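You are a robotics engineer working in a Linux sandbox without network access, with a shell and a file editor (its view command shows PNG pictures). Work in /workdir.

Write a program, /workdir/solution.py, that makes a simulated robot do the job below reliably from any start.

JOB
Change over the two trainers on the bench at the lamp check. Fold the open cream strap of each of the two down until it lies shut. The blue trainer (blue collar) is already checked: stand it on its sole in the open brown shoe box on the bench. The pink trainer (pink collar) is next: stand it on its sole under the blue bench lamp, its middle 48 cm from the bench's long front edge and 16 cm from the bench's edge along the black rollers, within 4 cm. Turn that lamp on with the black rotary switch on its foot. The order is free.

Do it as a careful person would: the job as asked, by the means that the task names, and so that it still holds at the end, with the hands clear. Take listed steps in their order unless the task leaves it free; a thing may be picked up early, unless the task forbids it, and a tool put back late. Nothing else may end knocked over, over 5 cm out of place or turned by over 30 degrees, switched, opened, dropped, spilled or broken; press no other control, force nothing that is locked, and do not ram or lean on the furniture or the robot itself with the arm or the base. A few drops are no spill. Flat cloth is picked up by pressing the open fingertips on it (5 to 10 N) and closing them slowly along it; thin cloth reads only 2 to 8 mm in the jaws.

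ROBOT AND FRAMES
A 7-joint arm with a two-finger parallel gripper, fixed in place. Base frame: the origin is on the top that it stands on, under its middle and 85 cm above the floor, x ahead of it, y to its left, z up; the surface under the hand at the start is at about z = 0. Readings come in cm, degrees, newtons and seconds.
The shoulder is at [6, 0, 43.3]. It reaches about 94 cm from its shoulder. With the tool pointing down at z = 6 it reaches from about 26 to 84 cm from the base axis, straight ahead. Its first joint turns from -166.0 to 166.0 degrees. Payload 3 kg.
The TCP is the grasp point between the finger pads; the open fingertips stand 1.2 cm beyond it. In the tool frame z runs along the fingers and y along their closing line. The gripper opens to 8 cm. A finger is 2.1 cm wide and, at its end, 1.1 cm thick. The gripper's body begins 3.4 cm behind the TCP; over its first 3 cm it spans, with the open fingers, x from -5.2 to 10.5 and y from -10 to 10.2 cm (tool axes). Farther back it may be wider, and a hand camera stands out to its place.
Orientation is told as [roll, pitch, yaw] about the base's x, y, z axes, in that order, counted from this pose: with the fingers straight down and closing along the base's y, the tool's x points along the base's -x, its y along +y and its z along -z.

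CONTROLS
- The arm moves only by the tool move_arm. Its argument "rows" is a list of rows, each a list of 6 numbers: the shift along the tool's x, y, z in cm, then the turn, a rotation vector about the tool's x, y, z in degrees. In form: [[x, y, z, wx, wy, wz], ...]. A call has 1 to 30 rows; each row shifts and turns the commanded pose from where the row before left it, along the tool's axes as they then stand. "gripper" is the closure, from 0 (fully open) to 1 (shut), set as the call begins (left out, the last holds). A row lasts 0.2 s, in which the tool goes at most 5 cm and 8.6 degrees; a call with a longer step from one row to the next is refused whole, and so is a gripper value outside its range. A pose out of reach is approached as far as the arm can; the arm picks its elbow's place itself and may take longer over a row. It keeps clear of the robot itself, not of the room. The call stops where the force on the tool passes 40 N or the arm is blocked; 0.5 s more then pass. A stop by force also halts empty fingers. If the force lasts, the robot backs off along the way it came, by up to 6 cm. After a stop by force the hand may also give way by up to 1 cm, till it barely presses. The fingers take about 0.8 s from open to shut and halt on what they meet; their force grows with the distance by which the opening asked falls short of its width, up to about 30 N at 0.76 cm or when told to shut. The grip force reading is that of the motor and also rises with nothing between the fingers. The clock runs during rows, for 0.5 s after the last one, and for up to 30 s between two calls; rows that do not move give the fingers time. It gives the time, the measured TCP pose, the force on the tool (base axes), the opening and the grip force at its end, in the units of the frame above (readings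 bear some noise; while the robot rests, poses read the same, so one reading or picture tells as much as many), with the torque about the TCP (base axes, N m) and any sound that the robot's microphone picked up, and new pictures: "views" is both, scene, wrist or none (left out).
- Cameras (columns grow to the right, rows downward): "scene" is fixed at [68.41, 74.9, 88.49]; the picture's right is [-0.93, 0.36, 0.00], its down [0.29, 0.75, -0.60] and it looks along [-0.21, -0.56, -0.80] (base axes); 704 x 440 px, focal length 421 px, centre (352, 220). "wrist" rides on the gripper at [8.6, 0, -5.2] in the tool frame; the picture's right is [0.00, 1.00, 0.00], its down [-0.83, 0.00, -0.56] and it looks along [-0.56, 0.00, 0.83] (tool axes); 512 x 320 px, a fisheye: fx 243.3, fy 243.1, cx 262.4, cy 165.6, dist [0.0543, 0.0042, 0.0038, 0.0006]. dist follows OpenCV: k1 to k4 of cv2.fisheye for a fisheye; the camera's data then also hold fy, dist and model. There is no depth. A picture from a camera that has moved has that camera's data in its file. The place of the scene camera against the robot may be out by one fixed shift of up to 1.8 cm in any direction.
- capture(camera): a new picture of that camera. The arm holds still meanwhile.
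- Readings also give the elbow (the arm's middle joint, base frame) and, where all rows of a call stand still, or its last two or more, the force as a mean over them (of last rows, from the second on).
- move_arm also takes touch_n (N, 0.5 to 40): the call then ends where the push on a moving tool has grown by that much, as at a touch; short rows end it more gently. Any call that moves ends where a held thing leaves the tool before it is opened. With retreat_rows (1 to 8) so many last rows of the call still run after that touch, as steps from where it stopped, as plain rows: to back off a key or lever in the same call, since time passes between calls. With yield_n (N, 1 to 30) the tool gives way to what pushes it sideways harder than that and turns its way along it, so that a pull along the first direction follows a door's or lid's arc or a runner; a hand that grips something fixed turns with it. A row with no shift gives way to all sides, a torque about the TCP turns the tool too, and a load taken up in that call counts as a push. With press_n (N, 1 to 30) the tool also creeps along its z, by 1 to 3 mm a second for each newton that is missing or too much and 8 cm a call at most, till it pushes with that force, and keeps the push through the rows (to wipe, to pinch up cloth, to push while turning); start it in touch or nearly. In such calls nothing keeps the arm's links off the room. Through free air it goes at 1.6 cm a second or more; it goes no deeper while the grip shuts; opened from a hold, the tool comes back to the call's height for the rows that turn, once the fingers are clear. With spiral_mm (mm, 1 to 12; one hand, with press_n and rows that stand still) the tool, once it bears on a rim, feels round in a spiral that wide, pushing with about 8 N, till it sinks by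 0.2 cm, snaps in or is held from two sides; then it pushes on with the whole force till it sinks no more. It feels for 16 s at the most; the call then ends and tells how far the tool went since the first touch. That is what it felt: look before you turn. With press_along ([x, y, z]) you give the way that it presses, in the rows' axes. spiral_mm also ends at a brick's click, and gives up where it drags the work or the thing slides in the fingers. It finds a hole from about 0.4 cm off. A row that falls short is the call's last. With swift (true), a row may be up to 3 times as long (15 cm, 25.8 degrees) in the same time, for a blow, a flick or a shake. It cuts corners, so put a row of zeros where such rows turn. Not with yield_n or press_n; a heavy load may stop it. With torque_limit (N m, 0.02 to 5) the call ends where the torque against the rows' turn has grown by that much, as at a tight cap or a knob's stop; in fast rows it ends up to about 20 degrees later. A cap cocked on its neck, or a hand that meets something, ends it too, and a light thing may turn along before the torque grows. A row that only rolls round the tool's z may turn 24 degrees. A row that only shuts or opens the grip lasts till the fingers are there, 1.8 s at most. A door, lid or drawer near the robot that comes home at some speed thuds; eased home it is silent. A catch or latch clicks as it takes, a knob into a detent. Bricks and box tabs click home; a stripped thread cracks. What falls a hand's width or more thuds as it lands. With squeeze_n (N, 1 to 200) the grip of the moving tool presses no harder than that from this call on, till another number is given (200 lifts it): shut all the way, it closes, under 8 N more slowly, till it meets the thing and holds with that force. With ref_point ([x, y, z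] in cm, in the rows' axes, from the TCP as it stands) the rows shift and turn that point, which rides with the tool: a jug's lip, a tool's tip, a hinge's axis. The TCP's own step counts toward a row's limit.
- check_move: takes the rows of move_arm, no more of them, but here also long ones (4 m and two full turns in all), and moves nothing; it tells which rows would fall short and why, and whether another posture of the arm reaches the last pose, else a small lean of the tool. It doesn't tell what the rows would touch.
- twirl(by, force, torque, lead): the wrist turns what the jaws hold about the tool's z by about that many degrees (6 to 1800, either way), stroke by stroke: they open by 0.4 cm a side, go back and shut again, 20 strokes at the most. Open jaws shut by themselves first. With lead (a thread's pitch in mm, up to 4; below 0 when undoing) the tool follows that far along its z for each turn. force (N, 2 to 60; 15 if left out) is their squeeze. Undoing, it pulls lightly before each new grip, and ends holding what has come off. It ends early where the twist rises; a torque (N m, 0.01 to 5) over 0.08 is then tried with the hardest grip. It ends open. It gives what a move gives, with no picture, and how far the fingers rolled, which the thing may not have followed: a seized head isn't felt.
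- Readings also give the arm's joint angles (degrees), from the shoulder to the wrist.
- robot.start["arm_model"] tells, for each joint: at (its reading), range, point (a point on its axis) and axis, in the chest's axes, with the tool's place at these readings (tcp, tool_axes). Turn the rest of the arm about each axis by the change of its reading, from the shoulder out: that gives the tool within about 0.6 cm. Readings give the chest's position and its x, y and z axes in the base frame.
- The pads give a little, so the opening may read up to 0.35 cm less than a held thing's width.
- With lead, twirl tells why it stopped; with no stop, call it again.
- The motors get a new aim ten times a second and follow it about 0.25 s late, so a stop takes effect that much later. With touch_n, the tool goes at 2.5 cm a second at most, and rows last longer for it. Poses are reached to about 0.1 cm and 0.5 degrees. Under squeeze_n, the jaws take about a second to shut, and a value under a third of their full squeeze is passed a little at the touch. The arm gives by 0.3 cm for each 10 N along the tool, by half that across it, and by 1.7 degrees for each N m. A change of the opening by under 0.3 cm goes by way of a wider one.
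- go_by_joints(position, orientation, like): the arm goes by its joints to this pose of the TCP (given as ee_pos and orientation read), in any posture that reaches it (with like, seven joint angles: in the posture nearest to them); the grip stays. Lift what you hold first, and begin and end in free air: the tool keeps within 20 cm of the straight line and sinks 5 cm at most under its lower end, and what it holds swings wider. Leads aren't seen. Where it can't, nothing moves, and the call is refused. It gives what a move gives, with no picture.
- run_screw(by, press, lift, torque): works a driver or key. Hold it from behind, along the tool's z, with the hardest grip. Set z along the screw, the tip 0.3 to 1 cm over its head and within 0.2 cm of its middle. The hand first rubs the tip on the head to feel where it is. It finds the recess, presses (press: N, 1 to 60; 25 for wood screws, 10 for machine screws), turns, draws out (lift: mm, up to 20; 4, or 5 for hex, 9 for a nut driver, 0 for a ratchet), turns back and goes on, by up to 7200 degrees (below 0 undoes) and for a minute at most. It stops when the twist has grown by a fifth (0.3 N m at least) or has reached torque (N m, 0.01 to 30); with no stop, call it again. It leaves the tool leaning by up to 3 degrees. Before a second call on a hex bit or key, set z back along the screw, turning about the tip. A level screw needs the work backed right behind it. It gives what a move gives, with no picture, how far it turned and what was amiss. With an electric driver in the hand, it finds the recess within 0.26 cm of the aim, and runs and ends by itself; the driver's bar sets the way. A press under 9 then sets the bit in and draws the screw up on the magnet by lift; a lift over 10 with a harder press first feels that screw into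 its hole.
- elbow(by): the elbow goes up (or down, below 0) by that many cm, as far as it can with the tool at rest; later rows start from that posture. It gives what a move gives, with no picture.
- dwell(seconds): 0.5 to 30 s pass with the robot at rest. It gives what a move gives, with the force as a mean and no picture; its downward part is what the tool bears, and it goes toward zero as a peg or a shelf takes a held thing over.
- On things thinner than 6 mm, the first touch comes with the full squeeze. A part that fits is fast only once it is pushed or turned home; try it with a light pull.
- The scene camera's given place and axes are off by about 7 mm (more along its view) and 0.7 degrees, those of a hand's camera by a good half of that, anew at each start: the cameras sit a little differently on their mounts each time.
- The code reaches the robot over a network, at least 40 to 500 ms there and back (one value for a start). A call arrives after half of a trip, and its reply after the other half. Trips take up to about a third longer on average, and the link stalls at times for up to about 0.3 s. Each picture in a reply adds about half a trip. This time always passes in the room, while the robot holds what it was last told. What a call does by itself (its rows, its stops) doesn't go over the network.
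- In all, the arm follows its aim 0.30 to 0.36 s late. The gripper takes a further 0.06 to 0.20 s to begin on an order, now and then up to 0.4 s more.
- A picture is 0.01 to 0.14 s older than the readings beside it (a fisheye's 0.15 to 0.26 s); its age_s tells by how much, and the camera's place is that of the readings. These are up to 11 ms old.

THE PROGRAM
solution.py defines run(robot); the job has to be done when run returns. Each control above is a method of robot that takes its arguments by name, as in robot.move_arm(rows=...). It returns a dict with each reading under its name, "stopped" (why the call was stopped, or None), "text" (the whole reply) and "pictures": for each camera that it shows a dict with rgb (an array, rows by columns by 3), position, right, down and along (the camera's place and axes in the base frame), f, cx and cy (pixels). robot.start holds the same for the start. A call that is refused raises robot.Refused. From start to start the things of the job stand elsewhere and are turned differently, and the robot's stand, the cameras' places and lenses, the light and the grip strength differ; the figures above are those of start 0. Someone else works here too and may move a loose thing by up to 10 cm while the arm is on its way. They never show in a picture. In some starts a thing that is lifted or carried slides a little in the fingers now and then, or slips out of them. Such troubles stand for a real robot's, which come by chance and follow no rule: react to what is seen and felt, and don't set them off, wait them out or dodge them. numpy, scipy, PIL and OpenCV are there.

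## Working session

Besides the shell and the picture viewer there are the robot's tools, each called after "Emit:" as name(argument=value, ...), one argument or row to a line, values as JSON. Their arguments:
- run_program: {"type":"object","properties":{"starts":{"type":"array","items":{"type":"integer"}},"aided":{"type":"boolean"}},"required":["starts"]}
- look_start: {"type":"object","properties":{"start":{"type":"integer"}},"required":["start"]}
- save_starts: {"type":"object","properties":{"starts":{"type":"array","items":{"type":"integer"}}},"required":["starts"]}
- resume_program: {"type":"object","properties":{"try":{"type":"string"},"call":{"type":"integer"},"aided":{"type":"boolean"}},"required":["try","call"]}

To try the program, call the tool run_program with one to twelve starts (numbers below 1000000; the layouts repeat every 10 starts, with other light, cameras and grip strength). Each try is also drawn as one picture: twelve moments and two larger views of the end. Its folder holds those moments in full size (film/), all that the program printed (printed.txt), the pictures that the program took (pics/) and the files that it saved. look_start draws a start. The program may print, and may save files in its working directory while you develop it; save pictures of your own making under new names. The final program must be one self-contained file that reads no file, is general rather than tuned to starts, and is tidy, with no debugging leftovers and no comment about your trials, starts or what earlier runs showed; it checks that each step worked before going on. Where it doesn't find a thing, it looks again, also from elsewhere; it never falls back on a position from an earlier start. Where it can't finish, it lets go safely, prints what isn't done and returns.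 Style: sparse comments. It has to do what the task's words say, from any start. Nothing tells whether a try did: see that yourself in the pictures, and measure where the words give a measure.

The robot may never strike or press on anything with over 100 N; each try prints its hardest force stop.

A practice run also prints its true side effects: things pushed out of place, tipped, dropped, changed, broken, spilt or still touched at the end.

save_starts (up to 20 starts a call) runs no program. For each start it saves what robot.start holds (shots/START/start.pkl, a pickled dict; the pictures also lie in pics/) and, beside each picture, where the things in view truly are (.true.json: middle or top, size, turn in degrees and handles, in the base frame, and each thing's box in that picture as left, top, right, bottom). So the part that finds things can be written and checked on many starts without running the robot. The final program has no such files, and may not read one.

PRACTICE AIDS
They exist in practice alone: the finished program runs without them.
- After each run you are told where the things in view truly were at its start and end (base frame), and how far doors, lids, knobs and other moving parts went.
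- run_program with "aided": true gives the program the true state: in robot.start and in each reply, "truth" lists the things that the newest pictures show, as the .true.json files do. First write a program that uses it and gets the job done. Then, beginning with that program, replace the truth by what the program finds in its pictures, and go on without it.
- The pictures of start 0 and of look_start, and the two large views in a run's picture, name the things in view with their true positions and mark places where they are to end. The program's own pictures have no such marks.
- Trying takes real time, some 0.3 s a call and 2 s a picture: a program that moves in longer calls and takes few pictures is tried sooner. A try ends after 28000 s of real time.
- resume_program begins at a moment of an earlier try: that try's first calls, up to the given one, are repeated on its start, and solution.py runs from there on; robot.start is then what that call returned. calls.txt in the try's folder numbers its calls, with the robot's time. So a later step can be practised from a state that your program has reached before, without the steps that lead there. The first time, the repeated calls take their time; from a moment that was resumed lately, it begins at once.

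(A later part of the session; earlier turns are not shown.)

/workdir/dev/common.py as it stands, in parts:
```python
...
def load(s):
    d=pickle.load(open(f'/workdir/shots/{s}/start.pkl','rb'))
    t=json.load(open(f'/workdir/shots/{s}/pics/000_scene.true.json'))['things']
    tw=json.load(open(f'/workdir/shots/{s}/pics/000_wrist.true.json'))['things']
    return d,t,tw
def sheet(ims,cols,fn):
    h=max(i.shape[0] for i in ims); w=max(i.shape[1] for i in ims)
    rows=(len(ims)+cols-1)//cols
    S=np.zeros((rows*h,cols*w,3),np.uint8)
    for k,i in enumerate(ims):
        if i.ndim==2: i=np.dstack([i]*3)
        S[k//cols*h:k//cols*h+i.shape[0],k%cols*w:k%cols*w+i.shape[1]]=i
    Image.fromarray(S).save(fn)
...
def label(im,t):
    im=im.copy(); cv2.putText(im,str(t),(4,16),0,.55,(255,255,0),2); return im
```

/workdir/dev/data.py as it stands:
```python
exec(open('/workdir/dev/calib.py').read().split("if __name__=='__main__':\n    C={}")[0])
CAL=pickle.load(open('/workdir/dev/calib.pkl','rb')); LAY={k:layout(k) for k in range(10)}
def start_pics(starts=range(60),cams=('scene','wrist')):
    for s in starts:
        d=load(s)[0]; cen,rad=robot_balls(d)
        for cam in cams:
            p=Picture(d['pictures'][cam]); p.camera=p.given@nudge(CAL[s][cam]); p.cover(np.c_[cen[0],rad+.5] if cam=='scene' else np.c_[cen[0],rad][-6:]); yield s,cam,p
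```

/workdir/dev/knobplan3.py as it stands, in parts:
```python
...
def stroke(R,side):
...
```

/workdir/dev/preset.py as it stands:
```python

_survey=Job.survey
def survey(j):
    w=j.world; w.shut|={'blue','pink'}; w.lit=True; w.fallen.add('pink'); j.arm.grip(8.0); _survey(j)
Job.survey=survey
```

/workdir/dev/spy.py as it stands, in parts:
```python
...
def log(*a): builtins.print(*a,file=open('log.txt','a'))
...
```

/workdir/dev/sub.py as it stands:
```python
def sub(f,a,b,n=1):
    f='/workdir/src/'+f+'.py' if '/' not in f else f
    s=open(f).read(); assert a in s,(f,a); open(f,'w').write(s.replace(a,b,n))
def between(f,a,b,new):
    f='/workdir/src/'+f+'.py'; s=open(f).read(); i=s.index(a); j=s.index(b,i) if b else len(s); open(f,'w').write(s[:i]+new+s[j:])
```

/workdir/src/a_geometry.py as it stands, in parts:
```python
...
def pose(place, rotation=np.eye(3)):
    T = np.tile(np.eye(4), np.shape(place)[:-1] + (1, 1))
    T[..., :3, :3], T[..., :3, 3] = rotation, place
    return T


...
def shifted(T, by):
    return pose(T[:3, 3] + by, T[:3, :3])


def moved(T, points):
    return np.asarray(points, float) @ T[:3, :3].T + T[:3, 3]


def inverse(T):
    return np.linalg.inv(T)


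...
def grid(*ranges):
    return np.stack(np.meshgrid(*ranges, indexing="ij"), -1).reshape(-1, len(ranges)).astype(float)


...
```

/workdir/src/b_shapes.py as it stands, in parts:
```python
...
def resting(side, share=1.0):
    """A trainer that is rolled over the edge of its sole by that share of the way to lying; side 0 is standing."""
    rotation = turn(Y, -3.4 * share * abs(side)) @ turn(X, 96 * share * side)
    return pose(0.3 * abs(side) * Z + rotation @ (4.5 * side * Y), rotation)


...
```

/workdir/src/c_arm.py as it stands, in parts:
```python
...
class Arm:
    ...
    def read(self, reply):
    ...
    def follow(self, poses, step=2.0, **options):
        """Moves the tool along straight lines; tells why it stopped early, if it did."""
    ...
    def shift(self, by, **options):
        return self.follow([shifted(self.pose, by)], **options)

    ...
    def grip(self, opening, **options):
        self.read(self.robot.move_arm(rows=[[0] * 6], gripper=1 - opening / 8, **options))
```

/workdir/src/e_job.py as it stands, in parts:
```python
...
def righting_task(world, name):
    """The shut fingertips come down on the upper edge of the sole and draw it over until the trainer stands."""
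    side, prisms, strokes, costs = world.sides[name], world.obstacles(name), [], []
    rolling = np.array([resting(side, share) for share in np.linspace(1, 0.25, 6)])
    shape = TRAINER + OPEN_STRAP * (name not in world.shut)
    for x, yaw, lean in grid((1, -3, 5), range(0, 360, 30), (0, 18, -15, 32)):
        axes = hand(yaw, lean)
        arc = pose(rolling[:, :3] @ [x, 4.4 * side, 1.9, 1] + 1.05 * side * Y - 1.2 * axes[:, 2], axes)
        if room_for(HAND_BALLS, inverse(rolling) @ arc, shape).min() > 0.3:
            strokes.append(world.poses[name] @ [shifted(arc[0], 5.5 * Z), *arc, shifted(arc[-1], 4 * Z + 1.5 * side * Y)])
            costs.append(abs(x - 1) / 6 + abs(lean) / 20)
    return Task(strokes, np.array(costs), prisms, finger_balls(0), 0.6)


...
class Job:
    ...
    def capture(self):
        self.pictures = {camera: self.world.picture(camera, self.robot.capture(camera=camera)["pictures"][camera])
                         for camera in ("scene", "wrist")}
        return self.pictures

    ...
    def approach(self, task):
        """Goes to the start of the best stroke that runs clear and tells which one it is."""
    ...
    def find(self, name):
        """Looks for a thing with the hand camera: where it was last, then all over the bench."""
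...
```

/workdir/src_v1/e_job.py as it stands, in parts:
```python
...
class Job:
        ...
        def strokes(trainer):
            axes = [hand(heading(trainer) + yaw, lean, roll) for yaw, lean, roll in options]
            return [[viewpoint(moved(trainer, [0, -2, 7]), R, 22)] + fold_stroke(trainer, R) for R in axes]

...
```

```bash
cd /workdir; python - <<'E'
exec(open('dev/sub.py').read())
sub('e_job','np.linspace(1, 0.25, 6)','np.linspace(1, 0.35, 6)')
sub('e_job','shape).min() > 0.3:','shape).min() > -0.8:')
sub('e_job','[x, 4.4 * side, 1.9, 1]','[x, 4.4 * side, 1.7, 1]')
sub('e_job','shifted(arc[0], 5.5 * Z), *arc, shifted(arc[-1], 4 * Z + 1.5 * side * Y)','shifted(arc[0], 4.5 * Z), *arc, shifted(arc[-1], 5 * Z + 0.5 * side * Y)')
E
export OMP_NUM_THREADS=1; python dev/t_right.py one; (WHY=1 python dev/t_right.py 101 102 107 111 115 116 117 121 > /tmp/m1 2>&1 & WHY=1 python dev/t_right.py 128 129 131 132 135 137 100 105 108 > /tmp/m2 2>&1; wait); cat /tmp/m1 /tmp/m2; dev/build dev/spy.py dev/preset.py
```

```text
61
      35 reach 61 room 6.6 pose 6 prism 20 of 23 hand x [-0.9  0.4 -0.3] z [ 0.2 -0.1 -1. ]
      36 reach 61 room 5.6 pose 6 prism 20 of 23 hand x [-0.8 -0.6  0. ] z [ 0.  0. -1.]
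      33 reach 61 room 5.1 pose 6 prism 20 of 23 hand x [-0.9  0.4  0. ] z [ 0.  0. -1.]
      47 reach 61 room 3.7 pose 6 prism 20 of 23 hand x [ 0.5 -0.7  0.5] z [ 0.3 -0.4 -0.8]
      37 reach 61 room 3.5 pose 6 prism 20 of 23 hand x [-0.8 -0.6  0.3] z [-0.3 -0.2 -1. ]
      49 reach 61 room 3.4 pose 6 prism 20 of 23 hand x [ 0.9 -0.4  0.3] z [ 0.3 -0.1 -1. ]
      51 reach 61 room 3.2 pose 0 prism 14 of 23 hand x [ 0.8 -0.3  0.5] z [ 0.5 -0.2 -0.8]
      0 reach 61 room 2.8 pose 6 prism 20 of 23 hand x [-0.9  0.4 -0.3] z [ 0.2 -0.1 -1. ]
(np.int64(37), [array([-48.17,  14.53,   8.94, 149.56, -20.54,  33.54, -11.3 ])])
101 blue  loop [-16.45 -51.87   3.32] sole [ -8.44 -41.17] 61 OK cost 1.4 1s
102 pink  loop [-15.33  -0.16   3.32] sole [-12.01 -13.11] 61 NONE 15s
      33 reach 61 room 7.7 pose 6 prism 25 of 23 hand x [-0.9 -0.4  0. ] z [ 0.  0. -1.]
      58 reach 61 room 7.7 pose 6 prism 25 of 23 hand x [-0.8  0.6  0. ] z [ 0.  0. -1.]
107 blue  loop [-36.21 -44.92   3.32] sole [-23.84 -49.96] 61 OK cost 2.3 2s
111 pink  loop [-24.18 -23.45   3.32] sole [-10.83 -24.07] 61 OK cost 0.7 1s
115 blue  loop [-12.45 -46.62   3.32] sole [ -2.01 -54.96] 61 NONE 1s
      41 reach 61 room 0.0 pose 6 prism 2 of 23 hand x [-0.7  0.7 -0.3] z [ 0.2 -0.2 -1. ]
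      0 reach 61 room -0.8 pose 7 prism 2 of 23 hand x [ 0.7  0.7 -0.3] z [-0.2 -0.2 -1. ]
116 pink  loop [ -3.34 -27.93   3.32] sole [-16.24 -31.41] 61 OK cost 1.4 3s
117 blue  loop [-18.32 -32.97   3.32] sole [ -5.46 -36.6 ] 61 OK cost 0.0 1s
121 blue  loop [-19.23 -57.     3.32] sole [ -7.03 -51.53] 61 OK cost 1.4 1s
128 blue  loop [-18.73 -38.88   3.32] sole [-13.69 -51.25] 61 OK cost 2.3 1s
129 pink  loop [ -2.05 -48.24   3.32] sole [-15.15 -45.64] 61 OK cost 1.6 8s
131 blue  loop [-21.7  -37.82   3.32] sole [-20.83 -51.16] 61 OK cost 1.6 5s
132 pink  loop [  4.76 -42.59   3.32] sole [ -8.31 -45.39] 61 NONE 6s
      27 reach 61 room 2.9 pose 0 prism 14 of 23 hand x [-0.9  0.4 -0.3] z [ 0.2 -0.1 -1. ]
      23 reach 61 room 1.1 pose 7 prism 24 of 23 hand x [0.8 0.  0.5] z [ 0.5  0.  -0.8]
135 blue  loop [-23.43 -33.18   3.32] sole [-16.24 -44.44] 61 OK cost 2.3 1s
137 blue  loop [ -7.45 -46.4    3.32] sole [ -7.49 -33.03] 61 OK cost 0.0 1s
100 blue inbox loop [15.76 -5.87  3.32] sole [ 18.01 -19.04] 61 NONE 1s
      41 reach 50 room -3.5 pose 7 prism 3 of 23 hand x [-0.   1.  -0.3] z [ 0.  -0.3 -1. ]
      52 reach 50 room -5.2 pose 7 prism 2 of 23 hand x [-0.5 -0.9  0. ] z [ 0.  0. -1.]
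105 blue inbox loop [ 16.93 -15.03   3.32] sole [18.52 -1.76] 61 NONE 1s
      0 reach 0 room -99.0 pose 5 prism 21 of 23 hand x [ 1.   0.  -0.3] z [-0.3 -0.  -1. ]
      1 reach 0 room -99.0 pose 6 prism 21 of 23 hand x [0.8 0.5 0. ] z [ 0.  0. -1.]
108 blue inbox loop [ 10.02 -16.61   3.32] sole [14.02 -3.86] 61 NONE 1s
      0 reach 0 room -99.0 pose 6 prism 21 of 23 hand x [ 1.  -0.1 -0.3] z [-0.3  0.  -1. ]
      1 reach 0 room -99.0 pose 6 prism 21 of 23 hand x [0.9 0.4 0. ] z [ 0.  0. -1.]
```

Emit:
resume_program(
  try="019_start24",
  call=154,
  aided=true,
)

```text
start 24: the program ran to its end; ended at 442 s after 77 calls; force stops 0; side effects: none; picture: runs/022_start24/film.png
truly, at the start (base frame, cm): hook-and-loop strap middle [24.9, -31.8, 9.6], turned to 110.1 degrees (shut 0.0, open 120.0); left trainer middle [19.6, -36.3, 6.6], turned 135.0 degrees; box top [67.8, -30.2, 0.4], turned 129.0 degrees; hook-and-loop strap middle [45.3, -17.7, 9.6], turned to 110.1 degrees (shut 0.0, open 120.0); left trainer middle [43.9, -10.9, 6.6], turned 17.0 degrees; bench UV spot top [19.1, -33.2, 0.0], turned 135.0 degrees; bench lamp switch middle [4.3, -48.1, 4.3], turned to 0.0 degrees (shut 0.0, open 60.0); lid middle [13.8, -53.4, 14.4], turned 135.0 degrees; water bottle middle [13.8, -53.4, 7.4], turned 135.0 degrees; conveyor speed switch middle [55.2, -35.4, 34.0], turned to 0.0 degrees (shut 0.0, open 60.0); ledge lamp switch middle [55.2, -35.4, 42.5], turned to 60.0 degrees (shut 0.0, open 60.0); conveyor roller middle [26.6, -50.5, -1.7], turned to 0.0 degrees (shut 0.0, open 360.0); conveyor roller middle [30.2, -54.1, -1.7], turned to 0.0 degrees (shut 0.0, open 360.0); conveyor stop button middle [60.3, -40.5,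 34.0], slid to -0.0 (shut 0.0, open 0.4); outfeed curtain strip middle [46.2, -70.6, 11.2], turned to -0.0 degrees (shut 0.0, open 80.0); heater switch middle [60.3, -40.5, 42.5], turned to 60.0 degrees (shut 0.0, open 60.0)
truly, at the end (base frame, cm): hook-and-loop strap middle [66.9, -30.5, 9.8], turned to -0.0 degrees (shut 0.0, open 120.0); left trainer middle [67.1, -31.2, 7.0], turned -64.0 degrees; hook-and-loop strap middle [21.2, -31.2, 9.4], turned to -0.0 degrees (shut 0.0, open 120.0); left trainer middle [20.5, -31.1, 6.6], turned -179.0 degrees; bench lamp switch middle [4.3, -48.1, 4.3], turned to 60.0 degrees (shut 0.0, open 60.0); conveyor speed switch middle [55.2, -35.4, 34.0], turned to 0.0 degrees (shut 0.0, open 60.0); ledge lamp switch middle [55.2, -35.4, 42.5], turned to 60.0 degrees (shut 0.0, open 60.0); lid middle [13.8, -53.4, 14.4], turned 135.0 degrees; conveyor stop button middle [60.3, -40.5, 34.0], slid to -0.0 (shut 0.0, open 0.4); conveyor roller middle [26.6, -50.5, -1.7], turned to -2.5 degrees (shut 0.0, open 360.0); water bottle middle [13.8, -53.4, 7.4], turned 135.0 degrees; heater switch middle [60.3, -40.5, 42.5], turned to 60.0 degrees (shut 0.0, open 60.0); conveyor roller middle [30.2, -54.1, -1.7], turned to 0.0 degrees (shut 0.0, open 360.0); conveyor roller middle [33.8, -57.7, -1.7], turned to 0.0 degrees (shut 0.0, open 360.0); conveyor start button middle [65.4, -45.6, 34.0], slid to -0.0 (shut 0.0, open 0.4); cement cup middle [-6.4, -34.6, 2.5], turned 135.0 degrees
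truly, parts that move: hook-and-loop strap turns from 0 (shut) to 120 (open) degrees: 110.1 at the start, 110.1 to 110.1 on the way, 110.1 at the end; hook-and-loop strap turns from 0 (shut) to 120 (open) degrees: 110.1 at the start, 110.1 to 110.1 on the way, 110.1 at the end; bench lamp switch turns from 0 (shut) to 60 (open) degrees: 0 at the start, 0 to 60 on the way, 60 at the end; conveyor speed switch turns from 0 (shut) to 60 (open) degrees: 0 at the start, 0 to 0 on the way, 0 at the end; ledge lamp switch turns from 0 (shut) to 60 (open) degrees: 60 at the start, 60 to 60 on the way, 60 at the end; conveyor roller turns from 0 (shut) to 360 (open) degrees: 0 at the start, -2.5 to 0 on the way, -2.5 at the end; conveyor roller turns from 0 (shut) to 360 (open) degrees: 0 at the start, 0 to 0 on the way, 0 at the end; conveyor stop button slides from 0 (shut) to 4 (open) mm: -0 at the start, -0 to -0 on the way, -0 at the end
```

```bash
cd /workdir; dev/lg 022 250
```

```text
   1 295.7 move n1 [39.16, -26.89, 22.07] F[-0.7, 0.5, -0.3] w7.95  
SURVEY
  look | blue wrist [ 17.6 -14.6   0. ] -24 t0 s0.34 E1.1/-4/t0 | pink wrist [ -7.1 -33.8   4.8] 156 t96 s0.21 E0.1/-0/t96 | box wrist [ 16.7 -13.7  -0. ] -6 t0 s0.57
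   4 304.1 go_b n0 [ -7.1 -24.1  27.5] F[0.2, -0.2, -0.3] w7.95  
   5 305.7 go_b n0 [ -9.  -22.1  33.7] F[-0.2, 1.3, 0.1] w7.95  
  look | blue wrist [ 17.3 -14.7  -0. ] -21 t0 s0.50 E0.7/-1/t0 | pink wrist [ -7.1 -33.6   4.8] 156 t96 s0.26 E0.1/-0/t96 | box wrist [ 16.7 -13.8  -0. ] -6 t0 s0.50
STAND_UP pink
   8 309.4 go_b n0 [ -8.8 -27.4  24.1] F[0.6, -0.9, -0.1] w7.95  
   9 310.9 go_b n0 [-11.7 -32.5  14.9] F[-0.9, -0.4, 0.1] w7.95  
   10 312.5 move n1 [-11.7 -32.5  14.8] F[-0.1, -0.6, 0.6] w0.01  
   11 316.3 move n19 [-11.6 -32.5  10.9] F[0.0, 1.2, 0.1] w0.01  s 16: touch 
   12 322.1 move n25 [ -8.3 -24.1   5.2] F[-0.2, -0.5, 0.5] w0.01  
   13 324.0 move n6 [ -8.2 -23.6  10.2] F[-0.6, 0.2, -0.4] w0.01  
FIND pink
   14 326.0 go_b n0 [ -7.7 -25.4  19.2] F[-0.7, 0.3, -0.1] w0.01  
   15 327.6 go_b n0 [ -8.6 -28.   27.2] F[-0.4, -0.2, 0.3] w0.01  
  look | blue wrist [ 17.7 -14.4   0. ] -22 t0 s0.56 E1.1/-2/t0 | pink wrist [ -6.9 -34.    4.8] 155 t96 s0.31 E0.4/-1/t96 | box wrist [ 17.1 -13.7  -0. ] -6 t0 s0.36
STAND_UP pink
   18 330.7 go_b n0 [ -9.6 -30.2  20.9] F[-0.4, 0.1, 0.2] w0.01  
   19 332.2 go_b n0 [-11.3 -32.9  14.9] F[0.1, -1.2, 0.1] w0.01  
   20 333.2 move n1 [-11.3 -32.9  14.9] F[0.5, 0.6, -0.2] w0.01  
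   21 337.0 move n19 [-11.4 -32.8  10.9] F[0.1, 0.9, -0.4] w0.01  s 16: touch 
   22 342.8 move n25 [ -8.  -24.4   5.2] F[-0.7, 0.8, 1.2] w0.01  
   23 344.8 move n6 [ -7.7 -23.9  10.2] F[-0.7, -0.3, -0.3] w0.01  
FIND pink
   24 346.6 go_b n0 [ -7.3 -25.8  19.3] F[-0.4, -0.2, -0.2] w0.01  
   25 348.2 go_b n0 [ -8.3 -28.4  27.1] F[-0.5, -0.5, -0.4] w0.01  
  look | blue wrist [ 17.8 -14.3   0. ] -22 t0 s0.53 E1.1/-3/t0 | pink wrist [ -6.9 -34.    4.8] 156 t96 s0.31 E0.3/-1/t96 | box wrist [ 17.3 -13.6  -0. ] -6 t0 s0.35
STAND_UP pink
   28 351.8 go_b n0 [ -9.6 -30.3  20.9] F[-0.2, 0.4, -0.1] w0.01  
   29 353.2 go_b n0 [-11.3 -32.8  14.9] F[-0.6, -1.0, -0.6] w0.01  
   30 354.2 move n1 [-11.3 -32.8  14.9] F[0.0, -0.4, 0.4] w0.01  
   31 357.9 move n19 [-11.4 -32.8  10.9] F[0.7, 0.2, 0.3] w0.01  s 15: touch 
   32 363.6 move n25 [ -8.  -24.4   5.2] F[-0.3, 0.8, 0.9] w0.01  
   33 365.6 move n6 [ -7.8 -24.1  10.2] F[0.5, 0.2, 0.4] w0.01  
FIND pink
   34 367.6 go_b n0 [ -7.4 -25.5  19.2] F[-0.3, -0.5, -0.4] w0.01  
   35 369.2 go_b n0 [ -8.3 -28.4  27.2] F[-0.4, -0.3, -0.2] w0.01  
  look | blue wrist [ 17.8 -14.3   0. ] -22 t0 s0.55 E1.1/-3/t0 | pink wrist [ -6.9 -34.    4.8] 156 t96 s0.30 E0.3/-1/t96 | box wrist [ 17.3 -13.5  -0. ] -6 t0 s0.35
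STAND_UP pink
   38 373.2 go_b n0 [ -8.1 -34.7  14.7] F[-0.2, -0.2, 0.8] w0.01  
   39 374.1 move n1 [ -8.1 -34.7  14.7] F[0.3, 0.7, 0.2] w0.01  
   40 378.0 move n19 [ -8.1 -34.7  10.5] F[-0.1, -1.1, 0.8] w0.01  s 16: touch 
   41 383.7 move n25 [ -4.6 -26.3   8.4] F[-3.3, -0.7, 4.1] w0.01  
   42 385.7 move n6 [ -4.4 -25.8  13.2] F[0.6, -0.6, 0.0] w0.01  
FIND pink
   43 387.9 go_b n0 [ -4.7 -29.9  20.9] F[0.3, -0.8, -0.2] w0.01  
   44 389.6 go_b n0 [ -7.  -33.4  27.9] F[-0.4, 0.0, 0.1] w0.01  
  look | blue wrist [ 17.6 -14.    0. ] -22 t0 s0.56 E1.1/-3/t0 | pink wrist [ -5.5 -30.9   0. ] 132 t0 s0.70 E0.3/-1/t1 | box wrist [ 16.9 -13.1  -0. ] -6 t0 s0.52
REACH_FOR pink lamp
   47 398.5 go_b n0 [ -3.8 -32.8  15.6] F[0.1, -0.6, 0.5] w0.01  
  look | blue scene [ 17.6 -14.    0. ] -22 t0 s0.12 E1.1/-3/t0 | pink wrist [ -5.5 -31.    0. ] 133 t0 s0.58 E0.3/-0/t1 | box wrist [ 16.9 -13.2  -0. ] -6 t0 s0.32
  grasp (array([-6. ,  0. ,  9.1]), array([ 0.2, -0. , -1. ]), (4.8, 6.6)) cpu6
PICK pink
   50 401.2 move n1 [ -3.8 -32.8  15.6] F[1.0, 1.0, -0.3] w8.03  
   51 405.4 move n17 [ -1.4 -35.3   9.1] F[0.1, -0.1, -0.3] w8.03  
   52 407.4 move n1 [ -1.5 -35.3   9.1] F[-0.4, 0.7, -0.1] w5.75  
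   53 409.0 move n4 [ -1.4 -35.4  10.6] F[0.1, -0.7, -2.0] w5.75  
  look | blue scene [ 17.6 -14.    0. ] -22 t0 s0.12 E1.1/-3/t0 | pink HELD [ -5.6 -30.9   1.8] 133 t1 E0.5/-1/t1 | box wrist [ 16.8 -13.1  -0. ] -6 t0 s0.38
SET_DOWN lamp
   56 412.3 go_b n0 [ -4.9 -38.6  10.8] F[-0.7, -0.1, -1.8] w5.75  
   57 414.0 go_b n0 [ -8.2 -41.4  11.6] F[0.2, 0.9, -2.7] w5.75  
   58 415.7 go_b n0 [-11.6 -43.6  12.8] F[-0.2, 0.6, -1.8] w5.75  
  look | blue scene [ 17.6 -14.    0. ] -22 t0 s0.12 E1.1/-3/t0 | pink HELD [-15.5 -47.7   4.1] -136 t2 E0.3/-2/t2 | box scene [ 16.8 -13.1  -0. ] -6 t0 s0.39
   61 417.5 move n1 [-11.8 -43.9  12.5] F[0.3, 0.6, -2.2] w5.75  
   62 420.1 move n12 [-11.9 -43.9   9. ] F[-0.2, -0.2, -1.0] w5.75  s 10: touch 
   63 421.2 move n1 [-11.9 -43.9   9. ] F[0.3, 0.0, 0.4] w7.94  
   64 422.6 move n3 [-11.9 -43.9  12.8] F[-0.4, 0.0, 1.1] w7.94  
FIND pink
   65 426.8 go_b n0 [-13.3 -37.7  17.9] F[-0.5, -0.6, 0.7] w7.94  
   66 428.4 go_b n0 [-13.4 -38.1  25.1] F[0.3, 0.0, 0.2] w7.94  
  look | blue scene [ 17.6 -14.    0. ] -22 t0 s0.12 E1.1/-3/t0 | pink wrist [-16.  -47.9   0. ] -134 t0 s0.64 E0.2/0/t0 | box scene [ 16.8 -13.1  -0. ] -6 t0 s0.38
INSPECT
FIND blue
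   69 431.8 go_b n0 [-14.6 -33.1  23.7] F[-0.3, 0.3, -0.4] w7.94  
   70 433.6 go_b n0 [ -2.1 -12.3  32.2] F[-0.3, -0.1, 0.0] w7.94  
   71 435.2 go_b n0 [ 13.9 -10.2  27.1] F[0.1, 1.0, -0.3] w7.94  
  look | blue wrist [ 17.2 -14.7   0. ] -20 t0 s0.70 E0.5/-1/t0 | pink scene [-16.  -47.9   0. ] -134 t0 s0.61 E0.2/0/t0 | box wrist [ 17.1 -13.4  -0. ] -6 t0 s0.41
FIND pink
   74 439.7 go_b n0 [-7.3 -8.8 24.3] F[0.4, 0.9, -0.6] w7.94  
   75 441.6 go_b n0 [-13.3 -38.   25. ] F[-0.5, 0.0, 0.2] w7.94  
  look | blue scene [ 17.2 -14.7   0. ] -20 t0 s0.51 E0.5/-1/t0 | pink wrist [-16. -48.   0.] -134 t0 s0.63 E0.2/0/t0 | box scene [ 17.1 -13.4  -0. ] -6 t0 s0.48
cpu 32.437165348
```

```bash
cd /workdir; cat > dev/probe_r.py <<'E'

def stand_up(self,name):
    arm, world = self.arm, self.world
    task = righting_task(world, name)
    k=self.approach(task); stroke = task.strokes[k]
    log('stroke',moved(inverse(world.poses[name]@resting(-1)),stroke[1][:3,3]),(inverse(world.poses[name])@stroke[1])[:3,:3].round(1).tolist())
    arm.grip(0)
    arm.follow([shifted(stroke[1], -1.2 * Z)], 0.3, touch_n=2.5)
    log('plan',[moved(inverse(world.bench),s[:3,3]) for s in stroke[1:]])
    S=arm.pose @ inverse(stroke[1]) @ stroke[2:-1]; along=(-arm.pose[2, :3]).tolist()
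    arm.follow([arm.pose]*6, press_n=5, press_along=along)
    for i in range(5):
        arm.follow([arm.pose@inverse(stroke[1+i])@stroke[2+i]], 0.3, press_n=5, press_along=along)
        self.capture(); log('  truth',[(t['centre'],t.get('tilt')) for t in SPY.truth if t['name']=='left trainer'][-1:])
    arm.shift(5*Z); self.find(name)
    raise SystemExit
def work(self):
    self.survey()
    try: stand_up(self,'pink')
    except SystemExit: pass
Job.work=work
E
dev/build dev/spy.py dev/preset.py dev/probe_r.py
```

```text
(no output)
```

Emit:
resume_program(
  try="019_start24",
  call=154,
  aided=true,
)

```text
start 24: the program ran to its end; ended at 339 s after 32 calls; force stops 0; side effects: shoe tipped; shoe was dropped, not set down; picture: runs/023_start24/film.png
truly, at the start (base frame, cm): hook-and-loop strap middle [24.9, -31.8, 9.6], turned to 110.1 degrees (shut 0.0, open 120.0); left trainer middle [19.6, -36.3, 6.6], turned 135.0 degrees; box top [67.8, -30.2, 0.4], turned 129.0 degrees; hook-and-loop strap middle [45.3, -17.7, 9.6], turned to 110.1 degrees (shut 0.0, open 120.0); left trainer middle [43.9, -10.9, 6.6], turned 17.0 degrees; bench UV spot top [19.1, -33.2, 0.0], turned 135.0 degrees; bench lamp switch middle [4.3, -48.1, 4.3], turned to 0.0 degrees (shut 0.0, open 60.0); lid middle [13.8, -53.4, 14.4], turned 135.0 degrees; water bottle middle [13.8, -53.4, 7.4], turned 135.0 degrees; conveyor speed switch middle [55.2, -35.4, 34.0], turned to 0.0 degrees (shut 0.0, open 60.0); ledge lamp switch middle [55.2, -35.4, 42.5], turned to 60.0 degrees (shut 0.0, open 60.0); conveyor roller middle [26.6, -50.5, -1.7], turned to 0.0 degrees (shut 0.0, open 360.0); conveyor roller middle [30.2, -54.1, -1.7], turned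 to 0.0 degrees (shut 0.0, open 360.0); conveyor stop button middle [60.3, -40.5, 34.0], slid to -0.0 (shut 0.0, open 0.4); outfeed curtain strip middle [46.2, -70.6, 11.2], turned to -0.0 degrees (shut 0.0, open 80.0); heater switch middle [60.3, -40.5, 42.5], turned to 60.0 degrees (shut 0.0, open 60.0)
truly, at the end (base frame, cm): hook-and-loop strap middle [66.7, -30.4, 9.8], turned to -0.0 degrees (shut 0.0, open 120.0); left trainer middle [66.9, -31.1, 7.0], turned -64.0 degrees; hook-and-loop strap middle [28.5, -31.9, 3.5], turned to 0.0 degrees (shut 0.0, open 120.0); left trainer middle [30.7, -30.2, 4.0], turned 115.0 degrees; bench UV spot top [19.1, -33.2, 0.0], turned 135.0 degrees; bench lamp switch middle [4.3, -48.1, 4.3], turned to 60.0 degrees (shut 0.0, open 60.0); conveyor speed switch middle [55.2, -35.4, 34.0], turned to 0.0 degrees (shut 0.0, open 60.0); ledge lamp switch middle [55.2, -35.4, 42.5], turned to 60.0 degrees (shut 0.0, open 60.0); conveyor stop button middle [60.3, -40.5, 34.0], slid to -0.0 (shut 0.0, open 0.4); heater switch middle [60.3, -40.5, 42.5], turned to 60.0 degrees (shut 0.0, open 60.0); conveyor start button middle [65.4, -45.6, 34.0], slid to -0.0 (shut 0.0, open 0.4); shoe box middle [67.8, -30.2, 7.5], turned 129.0 degrees; main switch middle [65.4, -45.6, 42.5], turned to 60.0 degrees (shut 0.0, open 60.0); conveyor roller middle [26.6, -50.5, -1.7], turned to -1.6 degrees (shut 0.0, open 360.0); outfeed curtain strip middle [61.8, -55.1, 11.2], turned to -0.0 degrees (shut 0.0, open 80.0); conveyor roller middle [30.2, -54.1, -1.7], turned to 0.0 degrees (shut 0.0, open 360.0)
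truly, parts that move: hook-and-loop strap turns from 0 (shut) to 120 (open) degrees: 110.1 at the start, 110.1 to 110.1 on the way, 110.1 at the end; hook-and-loop strap turns from 0 (shut) to 120 (open) degrees: 110.1 at the start, 110.1 to 110.1 on the way, 110.1 at the end; bench lamp switch turns from 0 (shut) to 60 (open) degrees: 0 at the start, 0 to 60 on the way, 60 at the end; conveyor speed switch turns from 0 (shut) to 60 (open) degrees: 0 at the start, 0 to 0 on the way, 0 at the end; ledge lamp switch turns from 0 (shut) to 60 (open) degrees: 60 at the start, 60 to 60 on the way, 60 at the end; conveyor roller turns from 0 (shut) to 360 (open) degrees: 0 at the start, -1.6 to 0 on the way, -1.6 at the end; conveyor roller turns from 0 (shut) to 360 (open) degrees: 0 at the start, 0 to 0 on the way, 0 at the end; conveyor stop button slides from 0 (shut) to 4 (open) mm: -0 at the start, -0 to -0 on the way, -0 at the end
Not done: stand the pink trainer under the lamp
```

```bash
cd /workdir; dev/lg 023 250; python - <<'E'
exec(open('/workdir/dev/data.py').read())
rec=pickle.load(open(glob.glob('/workdir/runs/023*/rec.pkl')[0],'rb'))
W=[e for e in rec if e['cam']=='wrist'][2:8]
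sheet([label(e['pic']['rgb'].copy(),e['n']) for e in W],3,'/workdir/viz/a.png')
E
```

```text
   1 295.7 move n1 [39.16, -26.89, 22.07] F[-0.7, 0.5, -0.3] w7.95  
SURVEY
  look | blue wrist [ 17.6 -14.6   0. ] -24 t0 s0.34 E1.1/-4/t0 | pink wrist [ -7.1 -33.8   4.8] 156 t96 s0.21 E0.1/-0/t96 | box wrist [ 16.7 -13.7  -0. ] -6 t0 s0.57
   4 306.4 go_b n0 [ -7.1 -24.1  27.6] F[0.3, -0.2, -0.2] w7.95  
   5 308.1 go_b n0 [ -8.9 -22.1  33.7] F[-0.2, 1.2, 0.2] w7.95  
  look | blue wrist [ 17.3 -14.8  -0. ] -21 t0 s0.49 E0.7/-1/t0 | pink wrist [ -7.1 -33.7   4.8] 156 t96 s0.25 E0.1/-0/t96 | box wrist [ 16.7 -13.8  -0. ] -7 t0 s0.52
   8 311.4 go_b n0 [ -8.7 -27.4  24.2] F[0.6, -0.9, -0.1] w7.95  
   9 313.0 go_b n0 [-11.6 -32.5  14.9] F[-1.0, -0.3, 0.1] w7.95  
stroke [ 4.9 -5.4  0.2] [[0.5, 0.9, 0.2], [0.8, -0.5, 0.3], [0.3, -0.0, -1.0]]
   10 314.8 move n1 [-11.6 -32.5  14.9] F[-0.1, -0.6, 0.6] w0.01  
   11 318.6 move n19 [-11.6 -32.5  10.9] F[0.3, 1.3, 0.5] w0.01  s 16: touch 
plan [array([-11.6, -32.5,  10.4]), array([-10.9, -30.7,  10.7]), array([-10.1, -28.9,  10.6]), array([ -9.4, -27.1,  10.1]), array([ -8.8, -25.5,   9.2]), array([ -8.3, -24.1,   7.9]), array([ -8.1, -23.6,  12.9])]
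   12 320.5 move n6 [-11.6 -32.5  10.9] F[0.3, -0.4, 3.5] w0.01  
   13 322.7 move n7 [-10.8 -30.8  10.9] F[0.1, -1.1, 2.5] w0.01  
  truth [([31.4, -29.6, 5.1], 85)]
   16 325.5 move n7 [-10.2 -29.   10.6] F[-0.6, 0.3, -0.1] w0.01  
  truth [([30.7, -30.2, 4.0], 96)]
   19 328.1 move n7 [ -9.5 -27.2   9. ] F[0.3, 0.7, -0.2] w0.01  
  truth [([30.7, -30.2, 4.0], 96)]
   22 330.6 move n7 [ -8.8 -25.5   6.9] F[0.2, 0.2, -0.7] w0.01  
  truth [([30.7, -30.2, 4.0], 96)]
   25 333.2 move n7 [ -8.3 -24.1   4.5] F[-0.6, -0.5, 0.0] w0.01  
  truth [([30.7, -30.2, 4.0], 96)]
   28 335.0 move n3 [ -8.3 -24.1   9.4] F[-0.5, 0.2, 0.2] w0.01  
FIND pink
   29 336.8 go_b n0 [ -7.7 -25.6  18.9] F[0.5, 0.4, 0.6] w0.01  
   30 338.4 go_b n0 [ -8.5 -28.   27.1] F[-0.5, 0.2, 0.0] w0.01  
  look | blue wrist [ 17.6 -14.3   0. ] -22 t0 s0.56 E1.1/-3/t0 | pink wrist [ -7.  -34.    4.8] 159 t96 s0.31 E0.3/-1/t96 | box wrist [ 17.1 -13.6  -0. ] -6 t0 s0.35
!! Not done: stand the pink trainer under the lamp
cpu 12.940096353
```

View /workdir/viz/a.png

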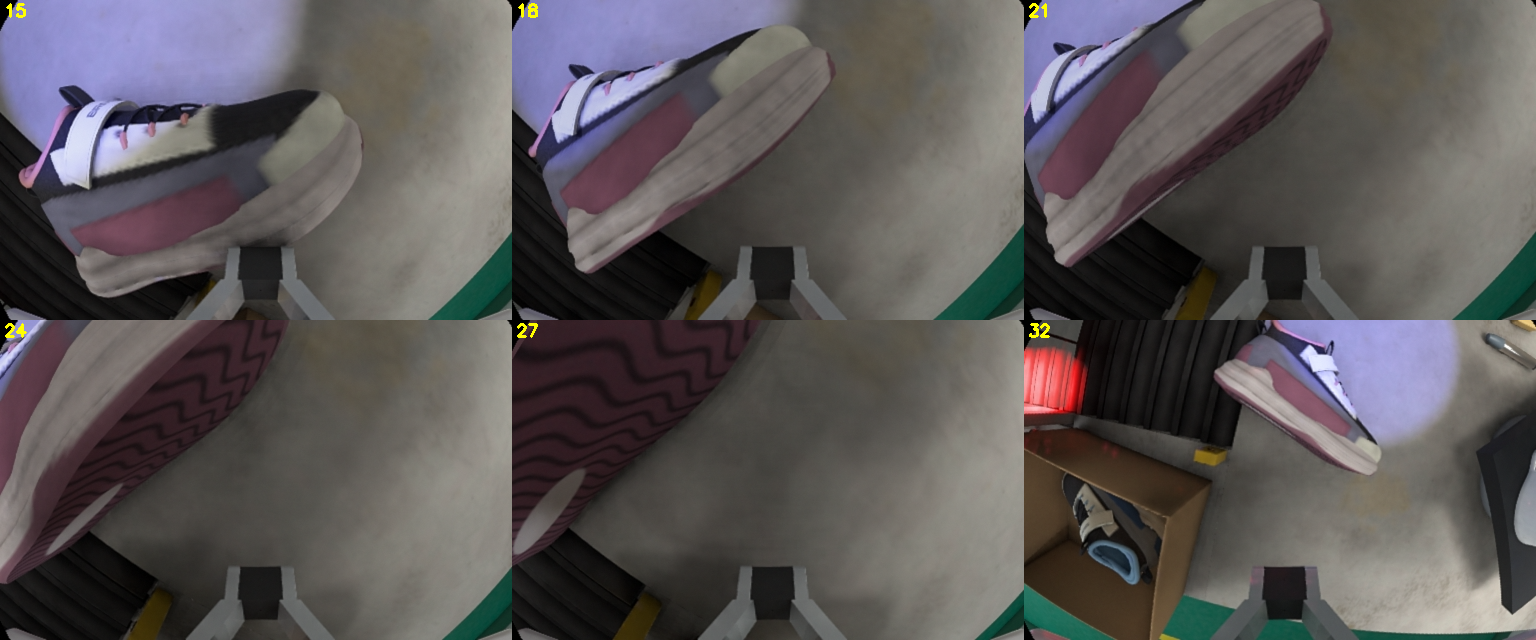

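```bash
cd /workdir; python - <<'E'
exec(open('dev/sub.py').read())
sub('e_job','[x, 4.4 * side, 1.7, 1]','[x, 4.4 * side, 3.2, 1]')
sub('e_job','grid((1, -3, 5), range','grid((1, -2, 3.5), range')
sub('e_job','abs(x - 1) / 6','abs(x - 1) / 2')
E
dev/build dev/spy.py dev/preset.py dev/probe_r.py; python dev/t_right.py one | head -4
```

```text
74
      44 reach 73 room 5.9 pose 6 prism 20 of 23 hand x [-1.  -0.1 -0.3] z [ 0.3  0.  -1. ]
      43 reach 73 room 5.4 pose 6 prism 20 of 23 hand x [-0.9  0.4 -0.3] z [ 0.2 -0.1 -1. ]
      45 reach 73 room 4.5 pose 6 prism 20 of 23 hand x [-0.8 -0.6  0. ] z [ 0.  0. -1.]
```

Emit:
resume_program(
  try="019_start24",
  call=154,
  aided=true,
)

```text
start 24: the program ran to its end; ended at 347 s after 32 calls; force stops 0; side effects: shoe was dropped, not set down; picture: runs/024_start24/film.png
truly, at the start (base frame, cm): hook-and-loop strap middle [24.9, -31.8, 9.6], turned to 110.1 degrees (shut 0.0, open 120.0); left trainer middle [19.6, -36.3, 6.6], turned 135.0 degrees; box top [67.8, -30.2, 0.4], turned 129.0 degrees; hook-and-loop strap middle [45.3, -17.7, 9.6], turned to 110.1 degrees (shut 0.0, open 120.0); left trainer middle [43.9, -10.9, 6.6], turned 17.0 degrees; bench UV spot top [19.1, -33.2, 0.0], turned 135.0 degrees; bench lamp switch middle [4.3, -48.1, 4.3], turned to 0.0 degrees (shut 0.0, open 60.0); lid middle [13.8, -53.4, 14.4], turned 135.0 degrees; water bottle middle [13.8, -53.4, 7.4], turned 135.0 degrees; conveyor speed switch middle [55.2, -35.4, 34.0], turned to 0.0 degrees (shut 0.0, open 60.0); ledge lamp switch middle [55.2, -35.4, 42.5], turned to 60.0 degrees (shut 0.0, open 60.0); conveyor roller middle [26.6, -50.5, -1.7], turned to 0.0 degrees (shut 0.0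, open 360.0); conveyor roller middle [30.2, -54.1, -1.7], turned to 0.0 degrees (shut 0.0, open 360.0); conveyor stop button middle [60.3, -40.5, 34.0], slid to -0.0 (shut 0.0, open 0.4); outfeed curtain strip middle [46.2, -70.6, 11.2], turned to -0.0 degrees (shut 0.0, open 80.0); heater switch middle [60.3, -40.5, 42.5], turned to 60.0 degrees (shut 0.0, open 60.0)
truly, at the end (base frame, cm): hook-and-loop strap middle [66.7, -30.4, 9.8], turned to -0.0 degrees (shut 0.0, open 120.0); left trainer middle [66.9, -31.1, 7.0], turned -65.0 degrees; hook-and-loop strap middle [40.7, -27.1, 9.5], turned to -0.0 degrees (shut 0.0, open 120.0); left trainer middle [40.7, -26.4, 6.7], turned 99.0 degrees; bench UV spot top [19.1, -33.2, 0.0], turned 135.0 degrees; bench lamp switch middle [4.3, -48.1, 4.3], turned to 60.0 degrees (shut 0.0, open 60.0); conveyor speed switch middle [55.2, -35.4, 34.0], turned to 0.0 degrees (shut 0.0, open 60.0); ledge lamp switch middle [55.2, -35.4, 42.5], turned to 60.0 degrees (shut 0.0, open 60.0); conveyor stop button middle [60.3, -40.5, 34.0], slid to -0.0 (shut 0.0, open 0.4); heater switch middle [60.3, -40.5, 42.5], turned to 60.0 degrees (shut 0.0, open 60.0); conveyor start button middle [65.4, -45.6, 34.0], slid to -0.0 (shut 0.0, open 0.4); shoe box middle [67.8, -30.2, 7.5], turned 129.0 degrees; main switch middle [65.4, -45.6, 42.5], turned to 60.0 degrees (shut 0.0, open 60.0); conveyor roller middle [26.6, -50.5, -1.7], turned to -2.3 degrees (shut 0.0, open 360.0); outfeed curtain strip middle [61.8, -55.1, 11.2], turned to -0.0 degrees (shut 0.0, open 80.0); conveyor roller middle [30.2, -54.1, -1.7], turned to 0.0 degrees (shut 0.0, open 360.0)
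truly, parts that move: hook-and-loop strap turns from 0 (shut) to 120 (open) degrees: 110.1 at the start, 110.1 to 110.1 on the way, 110.1 at the end; hook-and-loop strap turns from 0 (shut) to 120 (open) degrees: 110.1 at the start, 110.1 to 110.1 on the way, 110.1 at the end; bench lamp switch turns from 0 (shut) to 60 (open) degrees: 0 at the start, 0 to 60 on the way, 60 at the end; conveyor speed switch turns from 0 (shut) to 60 (open) degrees: 0 at the start, 0 to 0 on the way, 0 at the end; ledge lamp switch turns from 0 (shut) to 60 (open) degrees: 60 at the start, 60 to 60 on the way, 60 at the end; conveyor roller turns from 0 (shut) to 360 (open) degrees: 0 at the start, -2.3 to 0 on the way, -2.3 at the end; conveyor roller turns from 0 (shut) to 360 (open) degrees: 0 at the start, 0 to 0 on the way, 0 at the end; conveyor stop button slides from 0 (shut) to 4 (open) mm: -0 at the start, -0 to -0 on the way, -0 at the end
Not done: stand the pink trainer under the lamp
```

```bash
cd /workdir; dev/lg 024 250 | tail -26; python - <<'E'
exec(open('/workdir/dev/data.py').read())
rec=pickle.load(open(glob.glob('/workdir/runs/024*/rec.pkl')[0],'rb'))
W=[e for e in rec if e['cam']=='wrist'][2:8]
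sheet([label(e['pic']['rgb'].copy(),e['n']) for e in W],3,'/workdir/viz/a.png')
E
```

```text
   5 311.3 go_b n0 [ -8.9 -22.1  33.7] F[-0.1, 1.3, 0.2] w7.95  
  look | blue wrist [ 17.3 -14.8  -0. ] -21 t0 s0.50 E0.7/-1/t0 | pink wrist [ -7.1 -33.7   4.8] 156 t96 s0.27 E0.1/-0/t96 | box wrist [ 16.7 -13.8  -0. ] -6 t0 s0.51
   8 318.9 go_b n0 [ -7.3 -25.7  27. ] F[0.6, -0.9, -0.1] w7.95  
   9 320.7 go_b n0 [ -7.2 -30.4  20.5] F[-0.9, -0.4, 0.1] w7.95  
   10 322.5 go_b n0 [ -8.9 -35.7  14.6] F[0.0, -0.3, -0.3] w7.95  
stroke [ 1.1 -5.5  2. ] [[0.0, 1.0, -0.0], [1.0, -0.0, 0.0], [-0.0, -0.0, -1.0]]
   11 324.2 move n1 [ -8.9 -35.7  14.6] F[-0.3, 0.3, -0.6] w0.0  
   12 328.0 move n19 [ -8.9 -35.7  10.5] F[-0.1, -0.1, 1.2] w0.0  s 16: touch 
plan [array([ -8.9, -35.7,  10.1]), array([ -8.1, -33.9,  10.7]), array([ -7.3, -32.1,  11. ]), array([ -6.6, -30.2,  10.8]), array([ -5.9, -28.3,  10.2]), array([ -5.2, -26.7,   9.1]), array([ -5. , -26.2,  14.1])]
   13 330.0 move n6 [ -8.9 -35.7  10.4] F[-1.5, 1.0, 5.7] w0.0  
   14 332.2 move n7 [ -8.1 -34.   10.5] F[-0.2, -1.6, 2.9] w0.0  
  truth [([31.5, -29.5, 5.2], 84)]
   17 335.0 move n7 [ -7.4 -32.1  10.3] F[-0.2, 0.6, 1.5] w0.0  
  truth [([32.8, -29.2, 6.2], 72)]
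   20 337.6 move n7 [ -6.6 -30.2   9.7] F[0.6, -0.9, 0.7] w0.0  
  truth [([34.2, -28.7, 6.9], 60)]
   23 340.2 move n7 [ -5.8 -28.4   8.9] F[2.0, 0.2, 0.7] w0.0  
  truth [([35.9, -27.9, 7.5], 45)]
   26 342.8 move n7 [ -5.2 -26.8   7.9] F[0.1, 0.9, 0.1] w0.0  
  truth [([37.6, -27.1, 7.8], 31)]
   29 344.6 move n3 [ -5.2 -26.8  12.8] F[0.2, 0.1, 0.3] w0.0  
FIND pink
   30 346.8 go_b n0 [ -8.6 -28.   27.2] F[-0.2, -0.5, -0.3] w0.0  
  look | blue wrist [ 17.6 -14.4   0. ] -22 t0 s0.54 E1.1/-2/t0 | pink wrist [ -4.8 -30.3   0. ] 145 t0 s0.68 E0.3/0/t1 | box wrist [ 17.1 -13.7  -0. ] -6 t0 s0.39
!! Not done: stand the pink trainer under the lamp
cpu 22.40596462
```

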